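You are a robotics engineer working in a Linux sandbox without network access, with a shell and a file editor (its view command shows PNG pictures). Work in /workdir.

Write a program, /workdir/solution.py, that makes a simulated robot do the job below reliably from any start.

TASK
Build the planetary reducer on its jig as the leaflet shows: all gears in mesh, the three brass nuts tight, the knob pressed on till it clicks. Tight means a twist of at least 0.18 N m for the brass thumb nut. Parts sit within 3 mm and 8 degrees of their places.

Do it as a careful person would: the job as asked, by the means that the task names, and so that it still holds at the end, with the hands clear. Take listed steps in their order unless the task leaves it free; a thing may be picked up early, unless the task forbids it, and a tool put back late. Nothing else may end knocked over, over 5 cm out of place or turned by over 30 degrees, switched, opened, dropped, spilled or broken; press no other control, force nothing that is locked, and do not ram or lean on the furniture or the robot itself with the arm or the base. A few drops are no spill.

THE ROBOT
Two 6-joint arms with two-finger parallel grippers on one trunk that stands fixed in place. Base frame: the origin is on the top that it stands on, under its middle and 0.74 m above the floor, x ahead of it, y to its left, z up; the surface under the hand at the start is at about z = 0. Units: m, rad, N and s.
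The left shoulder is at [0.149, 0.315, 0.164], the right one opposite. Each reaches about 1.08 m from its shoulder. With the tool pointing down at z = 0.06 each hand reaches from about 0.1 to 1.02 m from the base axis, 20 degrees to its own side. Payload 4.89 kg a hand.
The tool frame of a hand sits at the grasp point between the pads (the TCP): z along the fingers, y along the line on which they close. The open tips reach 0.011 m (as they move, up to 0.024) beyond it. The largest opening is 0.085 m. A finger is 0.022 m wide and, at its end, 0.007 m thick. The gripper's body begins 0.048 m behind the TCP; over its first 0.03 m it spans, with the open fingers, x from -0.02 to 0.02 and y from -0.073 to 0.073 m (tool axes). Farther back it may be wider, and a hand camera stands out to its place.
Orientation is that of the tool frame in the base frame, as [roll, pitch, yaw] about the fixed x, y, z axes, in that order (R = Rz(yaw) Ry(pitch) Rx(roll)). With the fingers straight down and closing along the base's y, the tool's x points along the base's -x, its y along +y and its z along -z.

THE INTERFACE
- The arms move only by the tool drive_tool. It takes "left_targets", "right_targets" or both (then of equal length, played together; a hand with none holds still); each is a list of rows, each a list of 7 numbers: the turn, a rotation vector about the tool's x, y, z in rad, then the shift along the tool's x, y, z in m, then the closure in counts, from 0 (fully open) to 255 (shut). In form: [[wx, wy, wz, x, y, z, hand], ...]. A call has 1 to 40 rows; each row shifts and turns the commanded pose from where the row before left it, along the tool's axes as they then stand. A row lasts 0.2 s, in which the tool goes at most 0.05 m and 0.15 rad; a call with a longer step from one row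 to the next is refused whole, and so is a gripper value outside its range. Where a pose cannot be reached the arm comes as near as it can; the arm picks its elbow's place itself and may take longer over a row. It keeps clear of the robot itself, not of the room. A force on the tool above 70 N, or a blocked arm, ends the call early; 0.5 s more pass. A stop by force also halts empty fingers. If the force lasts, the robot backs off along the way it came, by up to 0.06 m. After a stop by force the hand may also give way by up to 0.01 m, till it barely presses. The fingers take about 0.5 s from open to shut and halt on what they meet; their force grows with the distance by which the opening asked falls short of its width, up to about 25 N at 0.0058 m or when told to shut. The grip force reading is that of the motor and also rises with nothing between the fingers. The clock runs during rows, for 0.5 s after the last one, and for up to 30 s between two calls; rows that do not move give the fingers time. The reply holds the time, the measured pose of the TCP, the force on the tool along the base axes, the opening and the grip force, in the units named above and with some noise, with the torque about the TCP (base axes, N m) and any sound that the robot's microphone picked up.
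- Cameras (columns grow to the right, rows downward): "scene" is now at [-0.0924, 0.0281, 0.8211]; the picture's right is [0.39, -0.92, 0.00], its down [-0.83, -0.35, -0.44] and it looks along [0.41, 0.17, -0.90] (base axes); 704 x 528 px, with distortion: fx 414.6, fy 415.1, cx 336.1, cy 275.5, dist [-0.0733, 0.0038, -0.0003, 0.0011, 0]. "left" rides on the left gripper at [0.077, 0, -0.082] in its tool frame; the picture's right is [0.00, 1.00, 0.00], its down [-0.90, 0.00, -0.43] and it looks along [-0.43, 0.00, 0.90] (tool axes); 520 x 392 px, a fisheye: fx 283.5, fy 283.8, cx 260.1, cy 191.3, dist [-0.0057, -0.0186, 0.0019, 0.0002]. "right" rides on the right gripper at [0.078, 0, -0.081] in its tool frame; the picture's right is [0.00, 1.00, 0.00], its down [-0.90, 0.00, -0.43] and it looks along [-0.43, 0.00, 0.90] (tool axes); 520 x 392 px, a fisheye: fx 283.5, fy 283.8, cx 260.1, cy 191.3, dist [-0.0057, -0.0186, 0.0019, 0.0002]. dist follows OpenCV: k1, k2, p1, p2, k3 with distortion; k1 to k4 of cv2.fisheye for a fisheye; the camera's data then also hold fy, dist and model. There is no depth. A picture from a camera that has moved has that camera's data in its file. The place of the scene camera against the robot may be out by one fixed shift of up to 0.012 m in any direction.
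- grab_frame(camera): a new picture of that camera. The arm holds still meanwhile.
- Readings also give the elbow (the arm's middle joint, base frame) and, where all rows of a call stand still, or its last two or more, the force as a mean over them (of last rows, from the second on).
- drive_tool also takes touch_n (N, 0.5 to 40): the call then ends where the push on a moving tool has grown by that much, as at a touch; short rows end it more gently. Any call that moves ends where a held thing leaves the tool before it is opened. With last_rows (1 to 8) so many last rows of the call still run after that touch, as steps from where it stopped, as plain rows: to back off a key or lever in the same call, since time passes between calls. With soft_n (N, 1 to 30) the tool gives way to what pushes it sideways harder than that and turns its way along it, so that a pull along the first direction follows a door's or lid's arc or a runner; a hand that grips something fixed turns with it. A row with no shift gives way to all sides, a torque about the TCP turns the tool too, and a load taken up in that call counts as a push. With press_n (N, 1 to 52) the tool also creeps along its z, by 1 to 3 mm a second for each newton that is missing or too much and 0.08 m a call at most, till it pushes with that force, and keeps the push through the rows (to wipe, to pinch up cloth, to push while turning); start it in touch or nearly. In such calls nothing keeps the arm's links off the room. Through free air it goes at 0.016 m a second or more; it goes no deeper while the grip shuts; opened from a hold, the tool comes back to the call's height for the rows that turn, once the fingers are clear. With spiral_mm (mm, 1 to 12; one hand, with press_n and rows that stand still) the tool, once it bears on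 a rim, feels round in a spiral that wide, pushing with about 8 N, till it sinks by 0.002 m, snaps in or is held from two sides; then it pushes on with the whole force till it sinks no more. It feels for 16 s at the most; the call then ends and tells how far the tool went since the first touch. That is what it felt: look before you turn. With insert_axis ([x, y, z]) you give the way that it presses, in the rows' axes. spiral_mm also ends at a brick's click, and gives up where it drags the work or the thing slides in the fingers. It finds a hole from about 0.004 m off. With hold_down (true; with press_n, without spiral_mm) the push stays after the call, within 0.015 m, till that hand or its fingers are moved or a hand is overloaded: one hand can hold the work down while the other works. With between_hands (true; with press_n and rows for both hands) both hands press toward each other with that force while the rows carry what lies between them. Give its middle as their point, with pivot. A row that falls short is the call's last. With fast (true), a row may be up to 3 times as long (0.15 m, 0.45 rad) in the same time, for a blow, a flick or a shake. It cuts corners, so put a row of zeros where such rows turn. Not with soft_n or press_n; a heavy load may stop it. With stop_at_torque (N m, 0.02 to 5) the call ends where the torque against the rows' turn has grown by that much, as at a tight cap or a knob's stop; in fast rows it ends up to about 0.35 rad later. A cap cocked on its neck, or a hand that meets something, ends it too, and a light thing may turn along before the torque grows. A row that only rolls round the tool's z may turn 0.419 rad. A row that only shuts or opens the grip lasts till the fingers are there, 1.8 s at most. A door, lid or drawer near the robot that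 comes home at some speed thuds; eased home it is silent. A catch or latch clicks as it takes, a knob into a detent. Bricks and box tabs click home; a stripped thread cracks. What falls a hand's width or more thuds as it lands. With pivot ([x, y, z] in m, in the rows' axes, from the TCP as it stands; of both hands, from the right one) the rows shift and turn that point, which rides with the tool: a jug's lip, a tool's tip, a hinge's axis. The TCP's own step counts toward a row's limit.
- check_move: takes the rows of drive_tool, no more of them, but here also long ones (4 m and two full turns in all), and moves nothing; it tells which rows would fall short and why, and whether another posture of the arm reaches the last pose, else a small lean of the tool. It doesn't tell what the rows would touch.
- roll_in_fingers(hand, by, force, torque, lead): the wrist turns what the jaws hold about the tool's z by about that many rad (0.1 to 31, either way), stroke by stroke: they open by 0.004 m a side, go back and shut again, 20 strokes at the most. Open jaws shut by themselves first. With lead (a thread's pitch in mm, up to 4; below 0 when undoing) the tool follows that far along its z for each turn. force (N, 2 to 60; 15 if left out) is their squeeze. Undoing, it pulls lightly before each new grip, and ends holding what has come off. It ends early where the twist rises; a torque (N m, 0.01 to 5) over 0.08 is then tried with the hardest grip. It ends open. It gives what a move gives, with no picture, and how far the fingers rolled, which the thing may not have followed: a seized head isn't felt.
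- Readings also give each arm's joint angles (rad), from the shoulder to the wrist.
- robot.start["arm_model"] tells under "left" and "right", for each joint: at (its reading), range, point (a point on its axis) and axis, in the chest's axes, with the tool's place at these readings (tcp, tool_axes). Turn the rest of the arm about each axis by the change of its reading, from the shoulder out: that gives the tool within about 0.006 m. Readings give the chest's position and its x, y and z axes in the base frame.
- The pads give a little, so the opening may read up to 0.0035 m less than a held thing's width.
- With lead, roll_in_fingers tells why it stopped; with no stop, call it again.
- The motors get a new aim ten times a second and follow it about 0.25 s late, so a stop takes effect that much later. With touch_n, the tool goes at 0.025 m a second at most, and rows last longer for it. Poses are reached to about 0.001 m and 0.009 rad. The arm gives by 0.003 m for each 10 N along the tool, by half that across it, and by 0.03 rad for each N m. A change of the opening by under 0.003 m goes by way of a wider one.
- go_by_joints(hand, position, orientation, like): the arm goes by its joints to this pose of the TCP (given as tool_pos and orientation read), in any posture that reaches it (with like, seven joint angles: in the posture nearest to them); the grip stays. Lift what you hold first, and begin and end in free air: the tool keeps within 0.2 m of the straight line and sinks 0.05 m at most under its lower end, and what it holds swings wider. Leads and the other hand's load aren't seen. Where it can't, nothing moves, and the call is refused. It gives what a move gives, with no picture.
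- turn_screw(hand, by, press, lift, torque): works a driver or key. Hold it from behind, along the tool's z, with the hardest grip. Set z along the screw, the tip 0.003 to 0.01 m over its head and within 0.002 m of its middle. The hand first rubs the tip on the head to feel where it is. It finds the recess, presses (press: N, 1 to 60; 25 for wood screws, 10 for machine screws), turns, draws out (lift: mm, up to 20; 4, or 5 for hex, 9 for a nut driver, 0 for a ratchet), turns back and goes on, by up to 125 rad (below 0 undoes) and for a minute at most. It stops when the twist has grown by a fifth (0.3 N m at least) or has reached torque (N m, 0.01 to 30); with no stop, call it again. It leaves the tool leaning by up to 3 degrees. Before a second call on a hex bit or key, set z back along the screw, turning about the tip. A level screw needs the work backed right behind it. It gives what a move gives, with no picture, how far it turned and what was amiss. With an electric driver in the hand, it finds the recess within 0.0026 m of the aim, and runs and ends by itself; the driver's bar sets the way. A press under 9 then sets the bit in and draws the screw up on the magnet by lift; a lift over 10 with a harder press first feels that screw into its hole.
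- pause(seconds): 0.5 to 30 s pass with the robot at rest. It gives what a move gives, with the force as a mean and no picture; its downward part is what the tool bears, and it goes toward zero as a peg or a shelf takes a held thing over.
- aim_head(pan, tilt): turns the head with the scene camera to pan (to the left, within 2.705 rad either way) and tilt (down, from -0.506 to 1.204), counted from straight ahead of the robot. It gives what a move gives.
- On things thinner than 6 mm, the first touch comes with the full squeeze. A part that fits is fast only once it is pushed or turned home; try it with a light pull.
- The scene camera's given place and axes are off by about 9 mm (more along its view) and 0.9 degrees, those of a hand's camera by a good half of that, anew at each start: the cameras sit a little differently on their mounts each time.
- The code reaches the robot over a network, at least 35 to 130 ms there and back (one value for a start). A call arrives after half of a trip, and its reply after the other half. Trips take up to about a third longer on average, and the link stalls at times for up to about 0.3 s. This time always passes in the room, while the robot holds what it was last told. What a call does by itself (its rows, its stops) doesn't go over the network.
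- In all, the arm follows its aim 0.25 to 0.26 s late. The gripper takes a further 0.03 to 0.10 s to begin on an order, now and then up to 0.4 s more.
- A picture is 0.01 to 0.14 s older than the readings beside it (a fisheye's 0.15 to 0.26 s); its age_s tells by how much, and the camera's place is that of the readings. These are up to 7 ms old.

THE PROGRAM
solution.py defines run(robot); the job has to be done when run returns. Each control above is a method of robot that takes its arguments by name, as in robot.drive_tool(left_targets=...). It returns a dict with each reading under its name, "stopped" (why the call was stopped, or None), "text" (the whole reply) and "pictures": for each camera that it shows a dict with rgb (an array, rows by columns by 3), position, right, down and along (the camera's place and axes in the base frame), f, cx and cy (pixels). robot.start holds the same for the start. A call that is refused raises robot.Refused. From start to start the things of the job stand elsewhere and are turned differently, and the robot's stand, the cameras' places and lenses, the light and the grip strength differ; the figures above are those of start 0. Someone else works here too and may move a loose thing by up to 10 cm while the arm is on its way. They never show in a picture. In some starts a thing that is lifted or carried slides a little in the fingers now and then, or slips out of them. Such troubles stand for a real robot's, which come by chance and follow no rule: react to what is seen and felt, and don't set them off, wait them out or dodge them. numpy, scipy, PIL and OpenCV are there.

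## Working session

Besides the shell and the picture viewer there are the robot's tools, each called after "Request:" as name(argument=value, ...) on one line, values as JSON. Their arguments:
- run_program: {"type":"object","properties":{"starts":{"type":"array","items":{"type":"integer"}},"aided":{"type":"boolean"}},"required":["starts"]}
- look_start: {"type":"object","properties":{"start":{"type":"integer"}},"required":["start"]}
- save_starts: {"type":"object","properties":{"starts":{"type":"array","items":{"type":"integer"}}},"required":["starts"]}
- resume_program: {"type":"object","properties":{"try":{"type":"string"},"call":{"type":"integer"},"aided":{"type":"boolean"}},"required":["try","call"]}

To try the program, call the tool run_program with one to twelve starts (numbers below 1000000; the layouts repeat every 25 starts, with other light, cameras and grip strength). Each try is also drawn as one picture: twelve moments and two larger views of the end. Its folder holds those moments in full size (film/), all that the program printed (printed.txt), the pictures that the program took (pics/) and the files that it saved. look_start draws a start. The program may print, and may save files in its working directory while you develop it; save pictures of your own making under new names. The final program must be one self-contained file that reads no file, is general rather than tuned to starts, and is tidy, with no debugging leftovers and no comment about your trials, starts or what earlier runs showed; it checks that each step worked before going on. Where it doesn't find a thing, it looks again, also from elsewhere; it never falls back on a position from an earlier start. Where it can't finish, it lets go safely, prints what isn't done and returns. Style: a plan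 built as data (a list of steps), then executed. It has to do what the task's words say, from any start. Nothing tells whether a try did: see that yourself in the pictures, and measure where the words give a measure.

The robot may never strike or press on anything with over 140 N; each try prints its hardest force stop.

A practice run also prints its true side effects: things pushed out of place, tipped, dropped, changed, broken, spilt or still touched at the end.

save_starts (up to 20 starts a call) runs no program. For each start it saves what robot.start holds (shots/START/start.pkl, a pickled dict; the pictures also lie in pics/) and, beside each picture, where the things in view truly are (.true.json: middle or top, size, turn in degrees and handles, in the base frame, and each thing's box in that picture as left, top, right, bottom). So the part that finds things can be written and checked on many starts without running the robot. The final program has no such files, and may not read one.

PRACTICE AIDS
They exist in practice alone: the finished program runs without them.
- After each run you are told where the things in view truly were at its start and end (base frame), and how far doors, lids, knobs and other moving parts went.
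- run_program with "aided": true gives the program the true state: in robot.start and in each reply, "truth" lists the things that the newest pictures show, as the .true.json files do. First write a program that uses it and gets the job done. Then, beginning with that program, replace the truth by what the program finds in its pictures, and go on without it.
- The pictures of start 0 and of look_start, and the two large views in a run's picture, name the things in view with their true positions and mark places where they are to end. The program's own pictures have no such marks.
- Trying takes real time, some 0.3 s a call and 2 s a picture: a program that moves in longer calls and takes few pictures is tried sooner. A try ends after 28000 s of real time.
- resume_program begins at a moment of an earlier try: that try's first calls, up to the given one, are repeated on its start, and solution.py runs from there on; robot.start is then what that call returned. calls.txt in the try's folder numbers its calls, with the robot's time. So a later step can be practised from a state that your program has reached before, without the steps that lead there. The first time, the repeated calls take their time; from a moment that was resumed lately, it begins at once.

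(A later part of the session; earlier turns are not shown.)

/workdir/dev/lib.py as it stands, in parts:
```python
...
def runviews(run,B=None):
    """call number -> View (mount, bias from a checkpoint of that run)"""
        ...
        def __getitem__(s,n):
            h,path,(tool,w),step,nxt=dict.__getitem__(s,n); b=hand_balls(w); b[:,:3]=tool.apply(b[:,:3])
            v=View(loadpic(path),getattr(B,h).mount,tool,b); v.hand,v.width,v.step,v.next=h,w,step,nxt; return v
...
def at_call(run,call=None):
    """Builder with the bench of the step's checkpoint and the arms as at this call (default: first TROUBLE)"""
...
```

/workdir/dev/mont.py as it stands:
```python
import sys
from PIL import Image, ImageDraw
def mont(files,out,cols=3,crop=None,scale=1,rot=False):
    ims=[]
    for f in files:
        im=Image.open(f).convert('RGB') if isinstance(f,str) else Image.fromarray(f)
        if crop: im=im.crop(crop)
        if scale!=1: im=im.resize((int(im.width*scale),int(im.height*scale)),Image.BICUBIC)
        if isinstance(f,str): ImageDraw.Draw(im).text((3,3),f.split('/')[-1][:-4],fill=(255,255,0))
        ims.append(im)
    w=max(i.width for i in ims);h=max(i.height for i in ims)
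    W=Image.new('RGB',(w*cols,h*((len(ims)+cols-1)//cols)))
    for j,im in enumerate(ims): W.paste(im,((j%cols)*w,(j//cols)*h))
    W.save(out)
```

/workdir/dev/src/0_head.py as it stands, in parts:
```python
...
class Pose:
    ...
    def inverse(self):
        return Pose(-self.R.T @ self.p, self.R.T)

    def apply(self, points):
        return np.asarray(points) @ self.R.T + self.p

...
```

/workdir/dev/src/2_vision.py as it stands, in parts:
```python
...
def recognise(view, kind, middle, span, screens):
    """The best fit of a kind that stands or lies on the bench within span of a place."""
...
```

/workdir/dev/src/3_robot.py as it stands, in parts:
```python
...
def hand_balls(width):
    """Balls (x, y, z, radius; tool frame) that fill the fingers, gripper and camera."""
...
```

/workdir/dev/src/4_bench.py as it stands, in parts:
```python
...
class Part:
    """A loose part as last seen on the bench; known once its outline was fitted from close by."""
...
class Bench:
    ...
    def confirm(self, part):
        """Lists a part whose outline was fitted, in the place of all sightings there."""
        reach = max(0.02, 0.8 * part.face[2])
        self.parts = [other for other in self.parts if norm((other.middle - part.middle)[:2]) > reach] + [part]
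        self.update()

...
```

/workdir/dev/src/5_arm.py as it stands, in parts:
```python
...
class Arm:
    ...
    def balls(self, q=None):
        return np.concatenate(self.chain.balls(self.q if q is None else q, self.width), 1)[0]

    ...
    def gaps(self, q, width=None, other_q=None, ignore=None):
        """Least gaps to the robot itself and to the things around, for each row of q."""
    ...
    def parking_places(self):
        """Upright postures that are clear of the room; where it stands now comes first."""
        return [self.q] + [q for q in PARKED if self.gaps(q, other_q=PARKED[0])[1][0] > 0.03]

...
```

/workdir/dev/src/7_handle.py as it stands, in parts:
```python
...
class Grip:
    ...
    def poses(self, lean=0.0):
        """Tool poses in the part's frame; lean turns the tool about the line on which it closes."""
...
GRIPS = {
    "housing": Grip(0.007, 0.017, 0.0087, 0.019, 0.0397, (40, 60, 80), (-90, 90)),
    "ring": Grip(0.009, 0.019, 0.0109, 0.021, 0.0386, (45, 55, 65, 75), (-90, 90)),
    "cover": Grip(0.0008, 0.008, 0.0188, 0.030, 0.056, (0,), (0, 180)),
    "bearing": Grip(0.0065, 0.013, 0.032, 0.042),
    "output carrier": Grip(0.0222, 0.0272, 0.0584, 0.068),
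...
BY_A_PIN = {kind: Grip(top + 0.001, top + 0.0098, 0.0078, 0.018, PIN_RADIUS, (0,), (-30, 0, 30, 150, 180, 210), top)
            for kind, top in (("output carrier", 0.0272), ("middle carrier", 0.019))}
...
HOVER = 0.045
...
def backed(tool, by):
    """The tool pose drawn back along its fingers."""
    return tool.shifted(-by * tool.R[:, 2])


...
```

```bash
cd /workdir; cat dev/src/8_build.py
```

```text
# ---------------------------------------------------------------- building

@dataclass
class Step:
    """One part of the leaflet: where it goes and how.

    on names what places it round the jig's axis; number counts the stud or pin.
    seat is the height of its underside when home, entry that at which it first meets the stack.
    The fingers push it to within short of home; finish names what is done then.
    """
    kind: str
    on: str
    seat: float
    entry: float
    number: int = 0
    push: float = 3.0
    finish: str = "release"
    short: float = 0.0012


PLAN = [
    Step("housing", "studs", 0.014, STUD_TOP),
    Step("bearing", "axis", 0.018, 0.0245, push=8),
    Step("output carrier", "axis", 0.0098, 0.0315, push=8),
    Step("ring", "studs", 0.031, STUD_TOP),
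    *[Step("planet", "pin", 0.0372, 0.050, number, 6, "push_home", 0.0075) for number in range(3)],
    Step("middle carrier", "planets", 0.0372, 0.0492, push=6),
    Step("ring", "studs", 0.050, STUD_TOP),
    *[Step("planet", "pin", 0.0562, 0.069, number, 6, "push_home", 0.0075) for number in range(3)],
    Step("sun", "planets", 0.0562, 0.0682, push=6),
    Step("cover", "studs", 0.069, 0.0895, push=2),
    *[Step("nut", "stud", 0.077, STUD_TOP, number, 4, "screw_down", 0.0088) for number in range(3)],
    Step("knob", "axis", 0.0792, 0.0895, push=6, finish="click_on", short=0.006),
]
NUT_TORQUE, NUT_PITCH = 0.27, 1.0  # N m, half as much again as counts as tight; mm
SEATED = 0.0018
ON_STACK = np.array([0.001, 0.001, 0.0002, 0.004, 0.004, 0.1])
CENTRED = ("housing", "bearing", "output carrier", "middle carrier", "sun")
NUDGES = [(1, 0), (0, 1), (-1, 0), (0, -1), (1, -1), (1, 1), (-1, 1), (-1, -1), (0, 0),
          (2, 0), (0, 2), (-2, 0), (0, -2), (0, 0)]
TWISTS = [2, -2, 4, -4, 6, -6, 8, -8, 10, -10, 12, -12, 15, -15]


class Builder(Handler):
    """Carries out the steps; stack lists the (kind, pose) of what is on the jig."""

    def __init__(self, robot):
        super().__init__(robot)
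        self.stack = []

    def carrier_turn(self):
        """How far the topmost carrier's pins are turned from the studs."""
        pose = [pose for kind, pose in self.stack if "carrier" in kind][-1]
        return wrap(pose.yaw - self.bench.jig.yaw, TAU / 3)

    def seats(self, step):
        """All poses in which the part is home."""
        middle, yaw = self.bench.jig.p, self.bench.jig.yaw
        if step.on == "stud":
            middle = middle + STUD_RADIUS * heading(yaw + THIRDS[step.number])
        elif step.on != "studs":
            middle = np.mean([pose.p for kind, pose in self.stack if kind in CENTRED][-3:], axis=0)
        if step.on == "pin":
            middle = middle + PIN_RADIUS * heading(yaw + THIRDS[step.number] + self.carrier_turn())
            yaw += TOOTH / 2 - 2 * self.carrier_turn()
        elif step.on == "planets":
            yaw += wrap(4 * self.carrier_turn(), TOOTH)
        period = SHAPES[step.kind].period or TAU / 12
        return [Pose.level(*middle[:2], step.seat, yaw + turn) for turn in np.arange(0, TAU - 0.01, period)]

    def fetch(self, step):
        """Takes a part for this step into the right hand, by a hold that suits its seat."""
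        for _ in range(3):
            part, best_merit, best = self.find(step.kind), 0.0, None
            for hold in self.holds(self.right, part, GRIPS[step.kind]) if part.pose.tilt < 0.1 else []:
                if hold.merit > best_merit + 0.0005:
                    merit = min(hold.merit, self.best_seat(self.right, step.kind, hold.pose.inverse(), self.seats(step))[0])
                    if merit > best_merit:
                        best_merit, best = merit, hold
            note("hold merit", best_merit)  # DEV
            if best:
                if self.pick(self.right, part, best):
                    return
                self.set_down(self.right)
            else:
                self.relay(part)
        raise Trouble(f"no hold on the {step.kind} suits its seat")

    def present(self, step):
        """Brings the part over its seat and measures it there; returns the seat."""
        arm = self.right
        _, seat = self.best_seat(arm, step.kind, self.held, self.seats(step))
        if not seat:
            raise Trouble(f"the hand has no room at the seat of the {step.kind}")
        over = seat.at_height(max(STUD_TOP, self.bench.stack_top) + 0.02)
        arm.go(over @ self.held.inverse(), [seat @ self.held.inverse()], self.bench.jig)
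        if not self.measure(arm):
            raise Trouble(f"the {step.kind} has slid in the fingers")
        return seat

    def height(self):
        """Of the held part's underside."""
        return (self.right.at @ self.held).p[2]

    def sink(self, force, floor):
        """Lets the part sink under a light push till it stops or its underside is down to the floor."""
        self.right.press(force, floor + self.right.at.p[2] - self.height())
        note("pressed", self.height() * 1000, self.right.force)  # DEV

    def feel_for(self, seat, trials, force):
        """Tries small (x, y, twist) offsets from the seat under a light push; returns the one that lets the part on."""
        arm, top = self.right, self.height()
        for x, y, twist in trials:
            trial = seat.shifted([x * NOTCH, y * NOTCH, 0]).spun(np.radians(twist))
            goal = trial.at_height(self.height()) @ self.held.inverse()
            goal.p[:] = arm.aim.p + np.round((goal.p - arm.aim.p) / NOTCH) * NOTCH * [1, 1, 0]
            arm.play(line(arm.aim, goal, turn=0.06) + [goal] * 2, press_n=force)
            note("felt", x, y, twist, self.height() * 1000, arm.force, arm.torque)  # DEV
            if self.height() < top - 0.001:
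                return trial
        return None

    def insert(self, step, seat):
        """Lowers the part till it is as far in as the fingers can take it; returns its seat as felt, or None."""
        arm = self.right
        arm.settle(seat.at_height(step.entry + 0.002) @ self.held.inverse(), self.held.p)
        note("aimed", ((arm.at @ self.held).p - seat.p) * 1000, np.degrees(wrap((arm.at @ self.held).yaw - seat.yaw)))  # DEV
        for _ in range(4):
            self.sink(min(step.push, 3), step.seat - 0.003)
            if self.height() > step.seat + step.short and step.push > 3:
                self.sink(step.push, step.seat - 0.003)
            self.check_grip(arm)
            if self.height() > step.seat + step.short:
                self.measure(arm)
            if self.height() < step.seat - 0.002:
                return None
            if self.height() < step.seat + step.short:
                note("in", ((arm.at @ self.held).p - seat.p) * 1000, np.degrees(wrap((arm.at @ self.held).yaw - seat.yaw)))  # DEV
                return seat
            if step.on in ("pin", "planets") and self.height() > step.entry - 0.001:
                trials = [(0, 0, twist) for twist in TWISTS]
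            else:
                trials = [(x, y, 0) for x, y in NUDGES]
            seat = self.feel_for(seat, trials, min(step.push, 4))
            if not seat:
                break
        return None

    def put_in(self, step):
        """Fetches a part and puts it in, measuring it anew if it does not go; returns its seat."""
        self.fetch(step)
        self.right.clicked = False
        for _ in range(2):
            seat = self.insert(step, self.present(step))
            if seat:
                return seat
            self.draw_out(self.right)
        raise Trouble(f"the {step.kind} does not go in")

    def look_at_seat(self, step, yaw=None):
        target = self.seats(step)[0].at_height(step.entry).p
        return self.look_at(target, SHAPES[step.kind].radius, 0.17, [self.right], yaw, self.bench.jig)[1]

    def fallen_in(self, step):
        """The seat of a part that has dropped into its place, or toward it; None if it is not there."""
        shape, seat, view = SHAPES[step.kind], self.seats(step)[0], self.look_at_seat(step)
        fits = [self.fit_on_stack(view, step.kind, seat.at_height(z)) for z in np.arange(step.seat, step.entry + 0.003, 0.003)]
        note("fallen in", np.array([f.support for f in fits]))  # DEV
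        found = likeliest(fits)
        if found.support < RECOGNISED:
            return None
        hold = Pose((shape.height + tip_reach(0)) * UP + self.probe(step), pointing_down(TAU / 6 + TAU / 4))
        _, seat = self.best_seat(self.right, step.kind, hold.inverse(), self.seats(step))
        if not seat:
            return None
        self.right.set_opening(0)
        self.right.go(seat.at_height(max(STUD_TOP, found.pose.p[2]) + 0.01) @ hold, ignore=self.bench.jig)
        return seat if self.feel_top(step, seat, 3, found.pose.p[2] - step.seat) > -0.003 else None

    def probe(self, step):
        """Where on the part, in its frame, the fingertips press: between two ears, or in the middle."""
        return 0.039 * heading(TAU / 6) * (step.on == "studs")

    def feel_top(self, step, seat, force, above):
        """Presses the shut fingertips on a part that stands about so far above its seat; returns how far it does."""
        arm, probe = self.right, self.probe(step)
        home = step.seat + SHAPES[step.kind].top_near(probe) + tip_reach(0)
        place = seat.apply(probe) + (step.on == "pin") * (self.bench.jig.p - seat.p) / 8
        if arm.opening:
            arm.rise(home + above + 0.005 - arm.at.p[2])
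            arm.set_opening(0)
        arm.settle(Pose(place, arm.aim.R).at_height(home + above + 0.002), within=0.001)
        arm.press(force, home - 0.004)
        above = arm.at.p[2] - home
        note("top", above * 1000, arm.force)  # DEV
        arm.rise(0.002 + GIVE * force)
        return above

    def release(self, step, seat):
        if self.holder:
            self.let_go(self.right)
        else:
            self.push_home(step, seat)

    def loosen_hold(self, step):
        """Lets go of the part, if it is held; returns how far above its seat it may stand."""
        if not self.holder:
            return step.short
        above = self.height() - step.seat
        self.let_go(self.right)
        return above

    def push_home(self, step, seat):
        """Lets the part slide on and presses it with the fingertips, as they cannot follow a planet into its ring."""
        above = self.loosen_hold(step)
        for force in (5, 10, 20):
            above = self.feel_top(step, seat, force, above)
            if above < 0.001:
                break
        if abs(above) > SEATED:
            raise Trouble(f"the {step.kind} stands {1000 * above:.1f} mm from its seat")

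    def roll(self, by, **options):
        """Turns the nut between the fingers; tells whether the twist rose to the torque asked for."""
        arm = self.right
        arm.read(arm.robot.roll_in_fingers(hand=arm.name, by=by, lead=float(np.sign(by)) * NUT_PITCH, **options))
        arm.aim, arm.opening = arm.at, arm.width
        note("rolled", arm.at.p[2] * 1000)  # DEV
        return "rose to the torque" in arm.said

    def screw_down(self, step, seat):
        """Runs the nut down till it takes the torque, and feels whether it is then on the cover."""
        arm, grip = self.right, GRIPS[step.kind]
        home = Pose(seat.p + (grip.tip + tip_reach(grip.width)) * UP, arm.aim.R)
        above, tight = step.short, False
        for _ in range(4):
            if not self.holder:
                above = self.feel_top(step, seat, 3, above)
                if tight and abs(above) < SEATED:
                    return
                if above < -SEATED:
                    break
                arm.set_opening(grip.clear)
                arm.settle(Pose(home.p + above * UP, arm.aim.R))
            arm.cargo, self.held, self.holder = arm.cargo[:0], None, None
            if tight:
                self.roll(-3.0)
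            for _ in range(5):
                tight = self.roll(31.0, torque=NUT_TORQUE)
                if tight or arm.at.p[2] < home.p[2] - 0.002:
                    break
            above = step.short
        raise Trouble("the nut does not screw down tight")

    def click_on(self, step, seat):
        """Presses ever harder till the click is heard, and feels whether the knob is then all the way down."""
        arm = self.right
        if self.holder:
            self.sink(10, step.seat - 0.003)
        above = self.loosen_hold(step)
        for force in (5, 20, 40):
            above = self.feel_top(step, seat, force, above)
            if arm.clicked and abs(above) < SEATED:
                return
        raise Trouble("the knob does not click home")

    def fit_on_stack(self, view, kind, pose):
        screens = [(SHAPES["jig"], self.bench.jig)] + [(SHAPES[kind], pose) for kind, pose in self.stack[-5:]]
        try:
            return fit([view], SHAPES[kind], pose, ON_STACK, screens)
        except Trouble:
            return Fit(pose, 0.0)

    def check(self, step, seat):
        """Looks at the part just put in and adds it to the stack."""
        arm, shape = self.right, SHAPES[step.kind]
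        arm.rise(max(0.135, step.seat + 0.075) - arm.at.p[2])
        arm.set_opening(GRIPS[step.kind].clear)
        result = self.fit_on_stack(arm.look(), step.kind, seat)
        if result.support < RECOGNISED:
            note("weak check", result.support)  # DEV
            result = likeliest([result, self.fit_on_stack(self.look_at_seat(step, arm.aim.yaw), step.kind, seat)])
        if result.support < RECOGNISED - 0.1:
            raise Trouble(f"the {step.kind} is not seen in its place")
        note("check", result.support, (result.pose.p - seat.p) * 1000, np.degrees([result.pose.tilt, wrap(result.pose.yaw - seat.yaw)]))  # DEV
        pose = Pose.level(*result.pose.p[:2], step.seat, result.pose.yaw)
        if step.kind == "planet":
            index = max(index for index, (kind, _) in enumerate(self.stack) if "carrier" in kind)
            turn = -wrap(pose.yaw - self.bench.jig.yaw - TOOTH / 2 + 2 * self.carrier_turn(), TOOTH) / 2
            self.stack[index] = self.stack[index][0], self.stack[index][1].spun(turn)
            note("carrier turn", np.degrees(self.carrier_turn()))  # DEV
        self.stack.append((step.kind, pose))
        self.bench.stack_top = max(self.bench.stack_top, step.seat + shape.height)

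    def carry_out(self, step):
        """Does one step, and after a trouble takes it up again from what is then seen."""
        on_jig = troubled = False
        for _ in range(10):
            try:
                if troubled:
                    on_jig |= self.empty_hands()
                seat = on_jig and self.fallen_in(step)
                on_jig = bool(seat)
                seat = seat or self.put_in(step)
                on_jig = True
                getattr(self, step.finish)(step, seat)
                self.check(step, seat)
                return
            except Missing:
                raise
            except Trouble as trouble:
                print(f"{step.kind}: {trouble}")
                note("TROUBLE", trouble)  # DEV
                troubled = True
        raise Trouble(f"the {step.kind} could not be put in")

    def stand_clear(self):
        """Sets down what is held and takes the hands away from the work."""
        try:
            self.empty_hands()
        except Trouble:
            if self.holder:
                self.holder.move(self.holder.aim.at_height(0), step=0.004, touch_n=3, **STEADY)
                self.let_go(self.holder)
        for arm in (self.right, self.left):
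            try:
                arm.park()
            except Blocked:
                arm.rise(0.05)


def run(robot):
    robot = begin(robot)  # DEV
    builder, to_do = Builder(robot), list(PLAN)
    if STATE: builder, k = restore(); to_do = PLAN[k:]; builder.survey = lambda: None  # DEV
    try:
        builder.survey()
        builder.__dict__.pop("survey", None)  # DEV
        while to_do:
            checkpoint((builder, len(PLAN) - len(to_do)), len(PLAN) - len(to_do)); note("STEP", len(PLAN) - len(to_do), to_do[0].kind)  # DEV
            builder.carry_out(to_do[0])
            to_do.pop(0)
        print("The reducer is built.")
        dev_end(builder)  # DEV
    except (Trouble, robot.Refused) as trouble:
        note("GAVE UP", trouble)  # DEV
        print(f"Stopped: {trouble}.  Not done: {', '.join(step.kind for step in to_do)}.")
    try:
        builder.stand_clear()
    except Trouble as trouble:
        print(f"The hands could not be taken clear: {trouble}.")
```

```bash
cd /workdir; cat dev/build.sh dev/harness.py dev/lib.py dev/t_run.py dev/t_nut.py dev/lg dev/py; cat dev/e2.py; nproc; free -g; ls runs; df -h . | tail -1
```

```text
#!/bin/bash
# build.sh [tail.py [state file]]
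cd /workdir/dev
if [ -z "$1" ]; then cat src/*.py | grep -v '# DEV$' > ../solution.py; else
cat src/*.py harness.py "$1" > ../solution.py
if [ -n "$2" ]; then echo "STATE = '$(tail -1 ../runs/$2)'" >> ../solution.py; echo "resume at call $(head -1 ../runs/$2)"; fi; fi
python3 -m py_compile ../solution.py && wc -l ../solution.py; rm -rf ../__pycache__


# ======== DEV HARNESS
import pickle, io, zlib, base64, time, traceback
STATE, T0, LIMIT = None, time.time(), 7500
class Logged:
    def __init__(s, robot, n0=0):
        s._r, s.start, s.Refused, s.n, s.log, s.t = robot, robot.start, robot.Refused, n0, open('log.txt', 'w'), 0
    def __getattr__(s, name):
        f = getattr(s._r, name)
        def call(**kw):
            if time.time() - T0 > LIMIT: raise SystemExit('dev time limit')
            r = f(**kw); s.n += 1; s.t = r.get('time', s.t)
            o = {k: (len(v) if 'targets' in k else v) for k, v in kw.items()}
            h = 'left' if 'left_targets' in kw or kw.get('hand') == 'left' or kw.get('camera') == 'left' else 'right'
            if name == 'grab_frame':
                s.log.write(f'{s.n} pic {h}\n'); return r
            extra = [l for l in r['text'].split('\n') if not l.startswith(('left_', 'right_', 'time', 'chest', 'head')) and 'joints allow' not in l]
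            extra = [l.split('; the commanded')[0].replace('the force on the tool changed by as much as was asked', 'touch').replace(' (right hand)', '') for l in extra]
            s.log.write(f"{s.n} t{r.get('time')} {name if name != 'drive_tool' else ''} {o} p{np.round(np.array(r[h+'_tool_pos'])*1000,1).tolist()} o{np.round(np.degrees(r[h+'_orientation']),1).tolist()} F{r.get(h+'_mean force', r[h+'_wrist_force'])} T{r[h+'_wrist_torque']} w{r[h+'_grip_width']} {' / '.join(extra)}\n".replace('_targets', '').replace("'", '').replace(', ', ' ')); s.log.flush()
            return r
        return call
def note(*a):
    ROBOT.log.write('   # ' + ' '.join(np.array2string(np.asarray(x, float), precision=4 if np.abs(x).max() < 0.9 and np.size(x) > 1 else 2, suppress_small=True) if isinstance(x, (float, np.floating, np.ndarray)) else str(x) for x in a) + '\n'); ROBOT.log.flush()
def checkpoint(obj, tag):
    class P(pickle.Pickler):
        def persistent_id(s, o):
            if o is ROBOT: return 'ROBOT'
            if isinstance(o, type) and globals().get(o.__name__) is o and o.__module__ == Pose.__module__: return o.__name__
            if isinstance(o, Shape): return 'shape:' + next(k for k in SHAPES if SHAPES[k] is o)
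            if isinstance(o, View) or (isinstance(o, np.ndarray) and o.size > 100000 and o.dtype != bool): return 'None'
    obj[0].bench.tall_mask = obj[0].bench.tall < 0
    b = io.BytesIO(); P(b).dump((ROBOT.n, obj))
    open(f'state_{tag}.b64', 'w').write(str(ROBOT.n) + '\n' + base64.b64encode(zlib.compress(b.getvalue())).decode())
    note('checkpoint', tag, 'real', int(time.time() - T0))
def restore():
    class U(pickle.Unpickler):
        def persistent_load(s, k): return None if k == 'None' else SHAPES[k[6:]] if k.startswith('shape:') else globals()[k]
    ROBOT.n, obj = U(io.BytesIO(zlib.decompress(base64.b64decode(STATE)))).load()
    b = obj[0].bench; b.tall = b.signed_distance(b.tall_mask); b.update()
    for a in (obj[0].left, obj[0].right): a.clicked = False
    return obj
def begin(robot):
    global ROBOT
    ROBOT = Logged(robot)
    return ROBOT
def dev_end(B): pass
import glob,json,os,pickle,sys,time
from PIL import Image
from mont import mont
for _f in sorted(glob.glob('/workdir/dev/src/*.py')): exec(compile(open(_f).read(),_f,'exec'))
_C=np.array([[0,1,0],[-0.9036,0,-0.4284],[-0.4284,0,0.9036]])
def loadpic(path):
    p=json.load(open(path.replace('.png','.json'))); p['rgb']=np.array(Image.open(path).convert('RGB')); return p
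def mkview(path,mount=np.zeros(6),width=OPEN):
    p=loadpic(path); A=np.array([p['right'],p['down'],p['along']]); R=Rotation.from_matrix(A.T@_C).as_matrix()
    tool=Pose(np.array(p['position'])-R@CAMERA_IN_TOOL,R); b=hand_balls(width); b[:,:3]=tool.apply(b[:,:3])
    v=View(p,mount,tool,b); v.path=path; return v
def overlay(v,items,k=4,half=None,g=0.6,size=380,centre=None):
    pts=[];cols=[]
    for it in items:
        try: t=v.trace(it[0],it[1],1.5,*it[2:])
        except Trouble: continue
        pts.append(t.pixels-t.offset[:,None]*t.normals); cols+=[((0,255,255) if o else (255,0,255)) if w>0.5 and abs(d)<0.9 else (255,0,0) for w,d,o in zip(t.weight,t.offset,t.outline)]
    if not pts: return cv2.resize(v.picture['rgb'],(size,size))
    pts=np.vstack(pts); c=(pts.min(0)+pts.max(0))/2; half=half or (pts.max(0)-pts.min(0)).max()/2+10; k=size/2/half
    M=np.array([[k,0,size/2-k*c[0]],[0,k,size/2-k*c[1]]])
    im=cv2.warpAffine((255*(v.rgb/255)**g).astype(np.uint8),M,(size,size),flags=cv2.INTER_CUBIC)
    for p,col in zip(pts,cols): cv2.circle(im,tuple(np.round((p*k+M[:,2])*16).astype(int)),12,col,-1,cv2.LINE_AA,4)
    return im
def contours(views,shape,pose):
    """per (z, radius band) estimate of dr, dz"""
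    rows=[]
    for v in views:
        t=v.trace(shape,pose,3)
        e=np.array([np.argmin(norm(shape.rims[:,:3]-q)) for q in t.points]); on=norm(shape.rims[e,:3]-t.points)<1e-9
        out=np.cross(np.c_[shape.rims[e,3:5],np.zeros(len(e))],UP)
        P=pose.apply(t.points); b=v.project(P)
        jr=((v.project(P+out@pose.R.T*1e-3)-b)*t.normals).sum(1); jz=((v.project(P+pose.R[:,2]*1e-3)-b)*t.normals).sum(1)
        rows.append(np.c_[t.points[:,2],norm(t.points[:,:2]),jr,jz,t.offset,t.weight,t.outline][on])
    return np.vstack(rows)
def report(rows,bands):
    for z in np.unique(rows[:,0]):
        for a,b in zip(bands[:-1],bands[1:]):
            m=rows[(rows[:,0]==z)&(rows[:,1]>=a/1000)&(rows[:,1]<b/1000)&(rows[:,5]>0.5)]
            if len(m)>15:
                s=least_squares(lambda x:np.r_[m[:,2:4]@x-m[:,4],0.3*x],[0,0],loss='cauchy',f_scale=0.3)
                print(f'   z={z*1000:.1f} r {a}-{b}: n={len(m)} grow {s.x[0]:+.2f} dz {s.x[1]:+.2f} res {np.median(np.abs(s.fun)):.2f}')
from scipy.spatial import cKDTree
def tune(make,x0,sets,freedom=None,rounds=4,prior=2.0):
    """sets: list of [views,pose,mount or None]; x in mm"""
    freedom=ON_BENCH if freedom is None else freedom
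    x=np.array(x0,float)
    for r in range(rounds):
        S=make(*x/1000); data=[]
        for s in sets:
            s[1]=fit(s[0],S,s[1],freedom,mount=s[2]).pose
            for v in s[0]: data.append((v,s[1],v.trace(S,s[1],3 if r<2 else 1.5),s))
        def res(S2):
            out=[]
            for v,pose,t,_ in data:
                pts,px,nm,o=v.edges(S2,pose)
                base=t.pixels-t.offset[:,None]*t.normals
                d,i=cKDTree(np.c_[px,nm*3]).query(np.c_[base,t.normals*3])
                out.append(np.where(d<2,((px[i]-base)*nm[i]).sum(1)*np.sign((nm[i]*t.normals).sum(1)),0))
            return np.concatenate(out)
        Jm=np.array([(res(make(*(x+0.2*e)/1000))-res(make(*(x-0.2*e)/1000)))/0.4 for e in np.eye(len(x))]).T
        cols=[]
        for s in sets:
            for k in np.flatnonzero(np.r_[freedom,np.ones(6)*(s[2] is not None)]):
                c=[]
                for v,pose,t,s2 in data:
                    if s2 is not s: c.append(np.zeros(len(t.points))); continue
                    e=np.zeros(12); e[k]=1e-4; b=v.project(pose.apply(t.points))
                    if s[2] is not None: v.set_mount(s[2]+e[6:])
                    c.append(((v.project(Pose(pose.p+e[:3],turned(e[3:6])@pose.R).apply(t.points))-b)*t.normals).sum(1)*10)
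                    if s[2] is not None: v.set_mount(s[2])
                cols.append(np.concatenate(c))
        A=np.c_[Jm,np.array(cols).T]; y=np.concatenate([t.offset for _,_,t,_ in data]); w=np.sqrt(np.concatenate([t.weight*np.where(t.outline,1,.4) for _,_,t,_ in data]))
        s=least_squares(lambda u:np.r_[w*(A@u-y),u/prior],np.zeros(A.shape[1]),loss='cauchy',f_scale=0.4 if r>1 else 1)
        x+=s.x[:len(x)]; print(np.round(x,2),'med',np.median(np.abs(s.fun)).round(3))
    return make(*x/1000)

def loadviews(path,mounts=None):
    out=[]
    for tag,hand,pic,p,R,balls in pickle.load(open(path,'rb')):
        v=View(pic,(mounts or {}).get(hand,np.zeros(6)),Pose(p,R),balls); v.tag,v.hand=tag,hand; out.append(v)
    return out
def save(name,ims,cols):
    ims=list(ims); h=max(i.shape[0] for i in ims); w=max(i.shape[1] for i in ims); rows=-(-len(ims)//cols)
    out=np.zeros((rows*h,cols*w,3),np.uint8)
    for k,i in enumerate(ims):
        if i.ndim==2: i=np.dstack([i]*3)
        out[k//cols*h:k//cols*h+i.shape[0],k%cols*w:k%cols*w+i.shape[1]]=i
    Image.fromarray(out).save(f'/workdir/v/{name}.png')
def gam(a,g=0.6): return (255*(np.clip(a,0,255)/255)**g).astype(np.uint8)
def crop(v,P,half=0.06,size=300,g=0.55):
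    c=v.project(np.array([P]))[0]; h=half/norm(np.array(P)-v.camera.p)*v.picture['f']; k=size/2/h
    return cv2.warpAffine(gam(v.rgb,g),np.array([[k,0,size/2-k*c[0]],[0,k,size/2-k*c[1]]]),(size,size),flags=cv2.INTER_CUBIC)
NAMES={'bearing housing':'housing','ball bearing':'bearing','output carrier':'output carrier','middle carrier':'middle carrier','sun gear':'sun','reducer cover':'cover','ring gear':'ring','planet gear':'planet','input knob':'knob','brass thumb nut':'nut'}
def truth(k):
    T={}
    for f in glob.glob(f'/workdir/shots/{k}/pics/*.true.json'):
        for t in json.load(open(f))['things']:
            c=np.array(t.get('centre') or t.get('top')); T[(t['name'],tuple(np.round(c,3)))]=t
    return T
def drawmap(bench,k=1):
    im=np.where(bench.unknown[...,None],np.where(bench.tall[...,None]<0,[120,40,40],[60,60,60]),[200,220,200]).astype(np.uint8); im=np.ascontiguousarray(im[::-1,::-1]); H,W=im.shape[:2]
    if bench.jig is not None: im[(bench.jig_gap(GRID)<0)[::-1,::-1]]=(0,0,120)
    for p in bench.parts:
        r,c=((p.middle[:2]-CORNER)/CELL); c,r=int(W-1-c),int(H-1-r); col=(0,120,0) if p.merit>SURE else (255,0,255)
        cv2.circle(im,(c,r),int(p.face[2]/CELL),col,1); 
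        if p.merit>SURE: cv2.putText(im,p.kind[:3],(c-10,r+4),0,0.4,(200,0,0),1)
    return im[60:,60:]
def closeups(path='/workdir/runs/010_start7/close.pkl'):
    G={}
    for kind,p,hand,m,pic,tp,tR,balls in pickle.load(open(path,'rb')):
        v=View(pic,m,Pose(tp,tR),balls); v.hand=hand; v.mount=m; G.setdefault((kind,*np.round(p[:2],3).tolist()),[]).append(v)
    return G
def loadstate(path):
    import io,zlib,base64
    class U(pickle.Unpickler):
        def persistent_load(s,k): return None if k in('None','ROBOT') else SHAPES[k[6:]] if k.startswith('shape:') else globals()[k]
    n,obj=U(io.BytesIO(zlib.decompress(base64.b64decode(open('/workdir/runs/'+path).read().split('\n')[1])))).load()
    b=obj[0].bench; b.tall=b.signed_distance(b.tall_mask); b.update(); return obj
def note(*a): pass
def pics(run,hand='right'): return sorted(glob.glob(f'/workdir/runs/{run}/pics/*_{hand}.png'))
import re
def runviews(run,B=None):
    """call number -> View (mount, bias from a checkpoint of that run)"""
    L=open(f'/workdir/runs/{run}/log.txt').read().split('\n')
    if B is None: B=loadstate(run+'/'+os.path.basename(sorted(glob.glob(f'/workdir/runs/{run}/state_*'))[0]))[0]
    last={}; out={}; shots={'left':[],'right':[]}; step=None; kind=None
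    for i,l in enumerate(L):
        if '# STEP' in l: step=int(l.split()[2])
        m=re.search(r' p\[(.*?)\] o\[(.*?)\].* w([0-9.]+)',l)
        if m and not l.startswith(' '):
            h='left' if 'left' in l.split(' p[')[0] else 'right'
            last[h]=(Pose(np.array([float(x) for x in m.group(1).split()])/1000+getattr(B,h).bias,Rotation.from_euler('xyz',np.radians([float(x) for x in m.group(2).split()])).as_matrix()),float(m.group(3)))
        m=re.match(r'(\d+) pic (left|right)',l)
        if m: shots[m.group(2)].append((int(m.group(1)),last.get(m.group(2)),step,L[i+1]))
    class Lazy(dict):
        def __getitem__(s,n):
            h,path,(tool,w),step,nxt=dict.__getitem__(s,n); b=hand_balls(w); b[:,:3]=tool.apply(b[:,:3])
            v=View(loadpic(path),getattr(B,h).mount,tool,b); v.hand,v.width,v.step,v.next=h,w,step,nxt; return v
    out=Lazy()
    for h in shots:
        for (n,t,step,nxt),path in zip(shots[h],pics(run,h)[-len(shots[h]):] if shots[h] else []): out[n]=(h,path,t,step,nxt)
    return B,out
def at_call(run,call=None):
    """Builder with the bench of the step's checkpoint and the arms as at this call (default: first TROUBLE)"""
    L=open(f'/workdir/runs/{run}/log.txt').read().split('\n'); last={}; step=0; grip=None
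    for l in L:
        if '# STEP' in l: step=int(l.split()[2])
        if call is None and 'TROUBLE' in l and 'clear way' in l: break
        m=re.search(r' p\[(.*?)\] o\[(.*?)\].* w([0-9.]+)',l)
        if m and not l.startswith(' '):
            if call is not None and int(l.split()[0])>call: break
            last['left' if 'left' in l.split(' p[')[0] else 'right']=m
    B=loadstate(f'{run}/state_{step}.b64')[0]
    for h,m in last.items():
        a=getattr(B,h); a.at=a.aim=Pose(np.array([float(x) for x in m.group(1).split()])/1000+a.bias,Rotation.from_euler('xyz',np.radians([float(x) for x in m.group(2).split()])).as_matrix())
        a.width=float(m.group(3)); q=a.chain.inverse([a.at],margin=0); a.q=q if q is not None else a.q
    return B,step

def dev_end(B):
    a=B.right
    for step in PLAN[14:17]:
        grip=GRIPS['nut']; held=grip.poses()[0].inverse(); _,seat=B.best_seat(a,'nut',held,B.seats(step)); goal=seat@held.inverse()
        a.set_opening(grip.clear); a.go(goal.shifted(0.03*UP),[goal],B.bench.jig); a.settle(goal); a.set_opening(0); a.rest(3); y0=a.at.yaw; t0=a.torque[2]
        for k in range(5):
            a.play([a.aim.spun(-0.009)]*3,**STEADY); note('twist',step.number,np.degrees(wrap(a.at.yaw-y0)),a.torque[2]-t0)
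            if abs(a.torque[2]-t0)>0.2: break
        a.set_opening(grip.clear); a.rise(0.03)
    step=PLAN[17]; grip=GRIPS['knob']; held=grip.poses()[0].inverse(); _,seat=B.best_seat(a,'knob',held,B.seats(step)); goal=seat@held.inverse()
    if int(B.bench.jig.p[0]*1000)%2==0:
        a.set_opening(grip.clear); a.go(goal.shifted(0.03*UP),[goal],B.bench.jig); a.settle(goal); a.set_opening(0); a.rest(3)
        t=a.move(a.aim.shifted(0.004*UP),step=0.0005,touch_n=3); note('pull',t,(a.at.p[2]-goal.p[2])*1000,a.force)
        a.set_opening(grip.clear); a.rise(0.03)
#!/bin/bash
# lg [run-prefix] [from-pattern] [maxlines]: compact log
d=$(ls -d /workdir/runs/${1:-0}* | tail -1); sed -n "/${2:-.}/,\$p" $d/log.txt | grep -v ' pic ' | sed 's/  */ /g; s/{right: /{/; s/o\[-\?1[78][0-9.]* /o[/; s/soft_n: 20/S/; s/touch_n: /t/; s/press_n: /P/' | head -${3:-60} | cut -c1-${4:-230}
#!/bin/bash
cd /workdir/dev; PYTHONPATH=/workdir/dev:$PYTHONPATH PYTHONDONTWRITEBYTECODE=1 python3 "$@"
from lib import *
import collections
for k,hand,kind in ((2,'right','output carrier'),(6,'left','ring'),(11,'left','ring'),(12,'left','ring')):
    B,step=at_call(f'027_start{k}'); a=getattr(B,hand)
    part=min((p for p in B.bench.parts if p.kind==kind),key=lambda p:norm((p.pose.p-a.at.p)[:2]))
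    B.bench.take_away(part); B.kind,B.grip,B.holder=kind,GRIPS[kind],a
    B.held=a.at.inverse()@Pose.level(*part.pose.p[:2],0.045,part.pose.yaw); a.cargo=filled(SHAPES[kind],B.held)
    spot=B.free_spot(a,kind,B.held); goal=(spot@B.held.inverse()).shifted(HOVER*UP)
    room=a.room_for([goal,spot@B.held.inverse()],ignore=B.bench.jig,least=-1)
    print(k,'spot',spot.p.round(3),'q now',a.q.round(2),'q goal',a.chain.inverse([goal]).round(2),'room',np.round(room[:2],3),'other',room[2].round(2))
    a.other.q=room[2]
    n=0
    for rise,across,fall in a.ways(goal):
        path=np.vstack([rise,across,fall]); own,around=a.gaps(path); level=around[len(rise)-1:len(rise)+len(across)]
        lowest=a.chain.carried(across,np.vstack([hand_balls(a.width),a.cargo])); n+=1
        if n<8: print('   own %.3f@%d (first %.3f last %.3f) level %.3f around %.3f@%d (first %.3f last %.3f) low %.3f'%(own.min(),own.argmin(),own[0],own[-1],level.min(),around.min(),around.argmin(),around[0],around[-1],(lowest[...,2]-lowest[...,3]).min()),len(rise),len(across),len(fall))
    print('   ways',n)
2
               total        used        free      shared  buff/cache   available
Mem:               3           0           3           0           0           3
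Swap:              0           0           0
002_start0
003_start0
004_start0
005_start1
006_start2
007_start0
007_start1
007_start10
007_start11
007_start2
007_start3
007_start4
007_start5
007_start6
007_start7
007_start8
007_start9
008_start0
008_start1
008_start10
008_start11
008_start2
008_start3
008_start4
008_start5
008_start6
008_start7
008_start8
008_start9
009_start7
010_start7
011_start7
012_start7
013_start7
014_start7
015_start7
016_start7
017_start7
018_start7
019_start7
020_start7
021_start7
022_start7
023_start0
023_start1
023_start2
023_start3
023_start7
023_start9
024_start1
025_start1
026_start1
027_start0
027_start10
027_start11
027_start12
027_start2
027_start3
027_start4
027_start5
027_start6
027_start7
027_start8
027_start9
/dev/vda        252G  2.4G   79G   3% /
```

```bash
cd /workdir/runs; for k in 0 3 4 7 9 12; do echo "start $k: $(grep checkpoint 027_start$k/log.txt | awk '{printf "%s ", $5}')"; tail -1 027_start$k/log.txt | cut -c1-30; grep -c ' pic ' 027_start$k/log.txt; stat -c '%w | %y' 027_start$k/log.txt 027_start$k/state_0.b64 | cut -c12-19,50-57| tr '\n' ' '; echo; done; grep -n -B3 -A2 'left the tool' 027_start{5,7,8,9}/log.txt | grep -v ' pic ' | sed 's/  */ /g' | cut -c5-215 | head -40; sed -n 1,60p ../dev/mock.py | cut -c1-200
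```

```text
start 0: 161 323 421 494 623 720 834 914 1036 1141 1291 1417 1556 1658 1789 2281 2852 3307 
679 t1830.8  {left: 10} p[313.
132
02:31:5903:34:09 02:34:4002:34:40 
start 3: 172 327 422 553 707 813 960 1042 1126 1263 1374 1511 1648 3432 3657 4020 4302 4573 
876 t2261.3  {left: 10} p[314.
159
02:31:5103:51:29 02:34:4302:34:43 
start 4: 164 254 320 413 528 608 694 774 831 957 1081 1225 1515 1709 1774 2134 2601 3003 
651 t1704.7  {left: 10} p[311.
134
02:32:4003:31:11 02:35:2402:35:24 
start 7: 146 290 361 428 501 585 689 781 844 944 1025 1195 1604 1828 2274 2904 3575 3832 
699 t1846.9  {left: 19} p[313.
137
02:32:3003:40:33 02:34:5702:34:57 
start 9: 166 362 
149 t376.0  {right: 29} p[316.
55
02:31:5902:40:16 02:34:4502:34:45 
start 12: 168 248 338 444 531 604 677 749 835 
298 t621.0  {left: 25} p[318.5
67
02:33:1702:48:10 02:36:0502:36:05 
start5/log.txt-93-71 t211.2 {left: 1} p[177.7 485.4 26.6] o[179.9 28.7 44.8] F[0.14 0.15 0.24] T[-0.01 -0.02 0.0] w0.0318 
start5/log.txt-94- # grip bearing 0.03 [ 2.56 -0.35 28.92] [ 3.12 -0. 29.1 ]
start5/log.txt-95-72 t213.1 {left: 6 soft_n: 20} p[177.3 485.8 71.7] o[179.9 28.6 44.8] F[-0.8 0.2 -1.0] T[-0.01 0.01 0.05] w0.0 
start5/log.txt:96:73 t213.9 {left: 2} p[177.3 485.7 71.6] o[179.9 28.7 44.8] F[0.57 -0.66 -0.55] T[0.0 0.0 0.01] w0.0 stopped in row 1 (left hand): the held thing left the tool
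start5/log.txt-97- # TROUBLE the part slipped out of the fingers
start5/log.txt-98-74 t215.2 {left: 1} p[177.2 485.7 71.5] o[179.9 28.7 44.8] F[0.12 -0.01 -0.09] T[-0.01 0.0 -0.01] w0.0423 

start7/log.txt-546-377 t779.6 {right: 2} p[428.1 -293.1 75.6] o[-179.9 -0.1 -110.1] F[-0.02 -0.15 0.05] T[0.0 0.03 -0.03] w0.0263 
start7/log.txt-548- # in hand 0.91 0.97 True [-0.0536 0.2022 0.0993] [ 0.0023 -0.04 -0.1601]
start7/log.txt:549:379 t783.8 {right: 20} p[306.9 31.1 132.4] o[-179.6 -0.2 -131.9] F[-0.1 0.1 0.0] T[0.0 0.0 0.01] w0.0 stopped in row 16: the held thing left the tool
start7/log.txt-550- # TROUBLE the part slipped out of the fingers
start7/log.txt-551-380 t784.9 {right: 1} p[307.1 30.9 132.4] o[-179.6 -0.2 -131.9] F[-0.15 0.18 0.03] T[0.03 -0.01 -0.01] w0.0363 

start8/log.txt-54-45 t138.3 {right: 1} p[434.8 401.1 31.6] o[179.9 0.1 126.5] F[0.32 0.03 -0.02] T[-0.06 0.01 -0.02] w0.0085 
start8/log.txt-55- # grip housing 0.01 [ 0.14 -40.67 31.54] [ 0. -39.7 31.28]
start8/log.txt-56-46 t140.1 {right: 6 soft_n: 20} p[434.3 401.0 76.6] o[179.9 0.1 126.5] F[-1.0 -0.2 0.0] T[-0.01 -0.05 0.02] w0.0 
start8/log.txt:57:47 t140.9 {right: 2} p[434.4 401.0 76.5] o[179.9 0.1 126.5] F[-0.56 0.83 0.16] T[-0.04 0.0 -0.02] w0.0 stopped in row 1: the held thing left the tool
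start8/log.txt-58- # TROUBLE the part slipped out of the fingers
start8/log.txt-59-48 t141.9 {right: 1} p[434.4 401.0 76.4] o[179.9 0.1 126.5] F[-0.13 -0.04 0.06] T[-0.01 -0.01 -0.03] w0.0186 

start9/log.txt-55-45 t143.9 {right: 2} p[445.5 342.8 75.8] o[179.9 0.0 -148.7] F[-0.12 -0.13 -1.7] T[-0.06 -0.02 -0.03] w0.0087 
start9/log.txt-57- # in hand 0.79 0.8 True [-1.28 0.12 -0.24] [-0.21 -0.12 1.43]
start9/log.txt:58:47 t147.3 {right: 16} p[351.5 202.4 132.3] o[179.6 0.4 -148.8] F[-0.2 0.6 -0.2] T[0.01 0.04 0.04] w0.0 stopped in row 11: the held thing left the tool
start9/log.txt-59- # TROUBLE the part slipped out of the fingers
start9/log.txt-60-48 t148.3 {right: 1} p[351.7 202.9 132.3] o[179.6 0.4 -148.7] F[0.26 0.14 0.3] T[0.0 0.03 -0.01] w0.0187 

start9/log.txt-137- # in hand 0.82 0.88 True [-0.6204 0.0196 -0.0907] [-0.0455 -0.3348 0.0015]
start9/log.txt-138-106 t273.9 {left: 10} p[248.0 246.4 674.1] o[-179.8 -0.1 168.5] F[-0.56 -0.72 -0.1] T[-0.02 0.01 -0.01] w0.0852 
start9/log.txt:139:107 t277.5 {right: 17} p[293.5 179.9 133.8] o[-179.7 -0.4 179.8] F[-0.14 0.81 0.15] T[-0.02 -0.01 0.01] w0.0002 stopped in row 15: the held thing left the tool
start9/log.txt-140- # TROUBLE the part slipped out of the fingers
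start9/log.txt-141-108 t278.6 {right: 1} p[293.5 179.9 133.7] o[-179.7 -0.4 179.8] F[0.27 0.12 0.3] T[-0.02 -0.01 0.02] w0.0423 
from lib import *
class Mock:
    """kinematic stand-in: no contact, blank pictures"""
    class Refused(Exception): pass
    def __init__(s,n):
        s.start=pickle.load(open(f'/workdir/shots/{n}/start.pkl','rb')); s.st=dict(s.start); s.ch={h:Chain(s.start['arm_model'][h]) for h in('left','right')}
        s.pose={h:Pose(np.array(s.start[h+'_tool_pos']),Rotation.from_euler('xyz',s.start[h+'_orientation']).as_matrix()) for h in s.ch}; s.rows=0; s.calls=0
    def drive_tool(s,left_targets=None,right_targets=None,**o):
        s.calls+=1
        for h,rows in (('left',left_targets),('right',right_targets)):
            if rows is None: continue
            assert len(rows)<=40
            for r in rows:
                s.rows+=1
                if norm(np.array(r[3:6]))>0.0501 or norm(np.array(r[:3]))>0.1501: raise s.Refused('long row %s'%np.round(r,3))
                s.pose[h]=s.pose[h]@Pose(np.array(r[3:6]),turned(r[:3]))
            q=s.ch[h].inverse([s.pose[h]])[0]
            s.st[h+'_tool_pos']=s.pose[h].p; s.st[h+'_orientation']=Rotation.from_matrix(s.pose[h].R).as_euler('xyz'); s.st[h+'_joint angles']=np.insert(q,2,0); s.st[h+'_grip_width']=OPEN*(1-r[6]/255)
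        return dict(s.st,stopped=None,text='')
    def grab_frame(s,camera):
        p=dict(s.start['pictures'][camera]); T=s.pose[camera]; A=_C@T.R.T
        p.update(position=T.apply(CAMERA_IN_TOOL),right=A[0],down=A[1],along=A[2]); return dict(s.st,pictures={camera:p})
from lib import _C
```

```bash
cd /workdir; cat > dev/e4.py <<'E'
from lib import *
import collections
B,step=at_call('027_start10',10**6)
part=[p for p in B.bench.parts if p.kind=='output carrier']
L=[l for l in open('/workdir/runs/027_start10/log.txt') if 'examine' in l and 'output' in l]; print(L[-1][:230]); 
B2,V=runviews('027_start10'); n=[n for n in V.keys() if 'examine' in dict.__getitem__(V,n)[4] and "output carrier': 0.8" in dict.__getitem__(V,n)[4]][-1]
v=V[n]; f=recognise(v,'output carrier',np.array([0.175,0.513,0.02]),0.015,[]); print(n,v.hand,f.support,f.pose.p,f.pose.R[:,2])
part=Part('output carrier',f.pose,1.0,True); B.bench.confirm(part)
t=time.time(); q=np.repeat(B.right.q,40,0)
for _ in range(10): B.right.gaps(q)
print('gaps ms per 40 rows',(time.time()-t)*100)
for arm in (B.right,B.left):
  for gname,grip in (('disc',GRIPS[part.kind]),('pin',BY_A_PIN[part.kind])):
    for lean in (0,.25,-.25,.5,-.5,.8,-.8,1.1,-1.1):
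        rows=[]; why=collections.Counter(); balls=hand_balls(grip.width)
        for pose in grip.poses(lean):
            g=part.pose@pose; low=(g.apply(balls[:,:3])[:,2]-balls[:,3]).min()
            if low<0 or abs(g.R[2,1])>0.4 or g.R[2,2]>-0.6: why['att']+=1; continue
            q=arm.chain.inverse([backed(g,HOVER),g])
            if q is None: why['ik']+=1; continue
            r=[[x.min() for x in arm.gaps(q,grip.clear,p,part)] for p in arm.other.parking_places()]
            rows.append((max(x[0] for x in r),r[0][1],np.degrees(np.arccos(-g.R[2,2]))))
        if rows: print(arm.name,gname,lean,dict(why),np.round(np.array(sorted(rows,key=lambda r:-min(r[0]-0.012,r[1]))[:2])*[1000,1000,1]).tolist())
E
dev/py e4.py
```

```text
   # examine output carrier 1. [0.1859 0.5131 0.0043] {'output carrier': 0.85} [0.1859 0.5131 0.0042] [125.54  43.11]

120 left 0.857723 [0.1858397  0.51295224 0.0041604 ] [-0.68213688  0.04391184  0.72990481]
gaps ms per 40 rows 9.485268592834473
right disc 0.5 {'att': 19, 'ik': 4} [[-63.0, -8.0, 21.0]]
right disc -0.5 {'att': 19, 'ik': 4} [[-63.0, -8.0, 21.0]]
right disc 0.8 {'att': 19, 'ik': 3} [[-25.0, -2.0, 19.0], [-28.0, 10.0, 9.0]]
right disc -0.8 {'att': 19, 'ik': 3} [[-27.0, -2.0, 19.0], [-28.0, 10.0, 9.0]]
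right disc 1.1 {'att': 19, 'ik': 3} [[8.0, 2.0, 22.0], [5.0, 7.0, 29.0]]
right disc -1.1 {'att': 19, 'ik': 3} [[1.0, 2.0, 22.0], [-15.0, 7.0, 29.0]]
left disc 0.8 {'att': 19, 'ik': 3} [[-25.0, 3.0, 23.0], [-37.0, 7.0, 13.0]]
left disc -0.8 {'att': 19, 'ik': 3} [[-25.0, 3.0, 23.0], [-37.0, 7.0, 13.0]]
left disc 1.1 {'att': 19, 'ik': 2} [[26.0, 0.0, 33.0], [22.0, -1.0, 25.0]]
left disc -1.1 {'att': 19, 'ik': 2} [[26.0, 0.0, 33.0], [22.0, -1.0, 25.0]]
left pin 0.5 {'att': 15, 'ik': 2} [[-89.0, 21.0, 18.0]]
left pin -0.5 {'att': 15, 'ik': 2} [[-89.0, 21.0, 18.0]]
```

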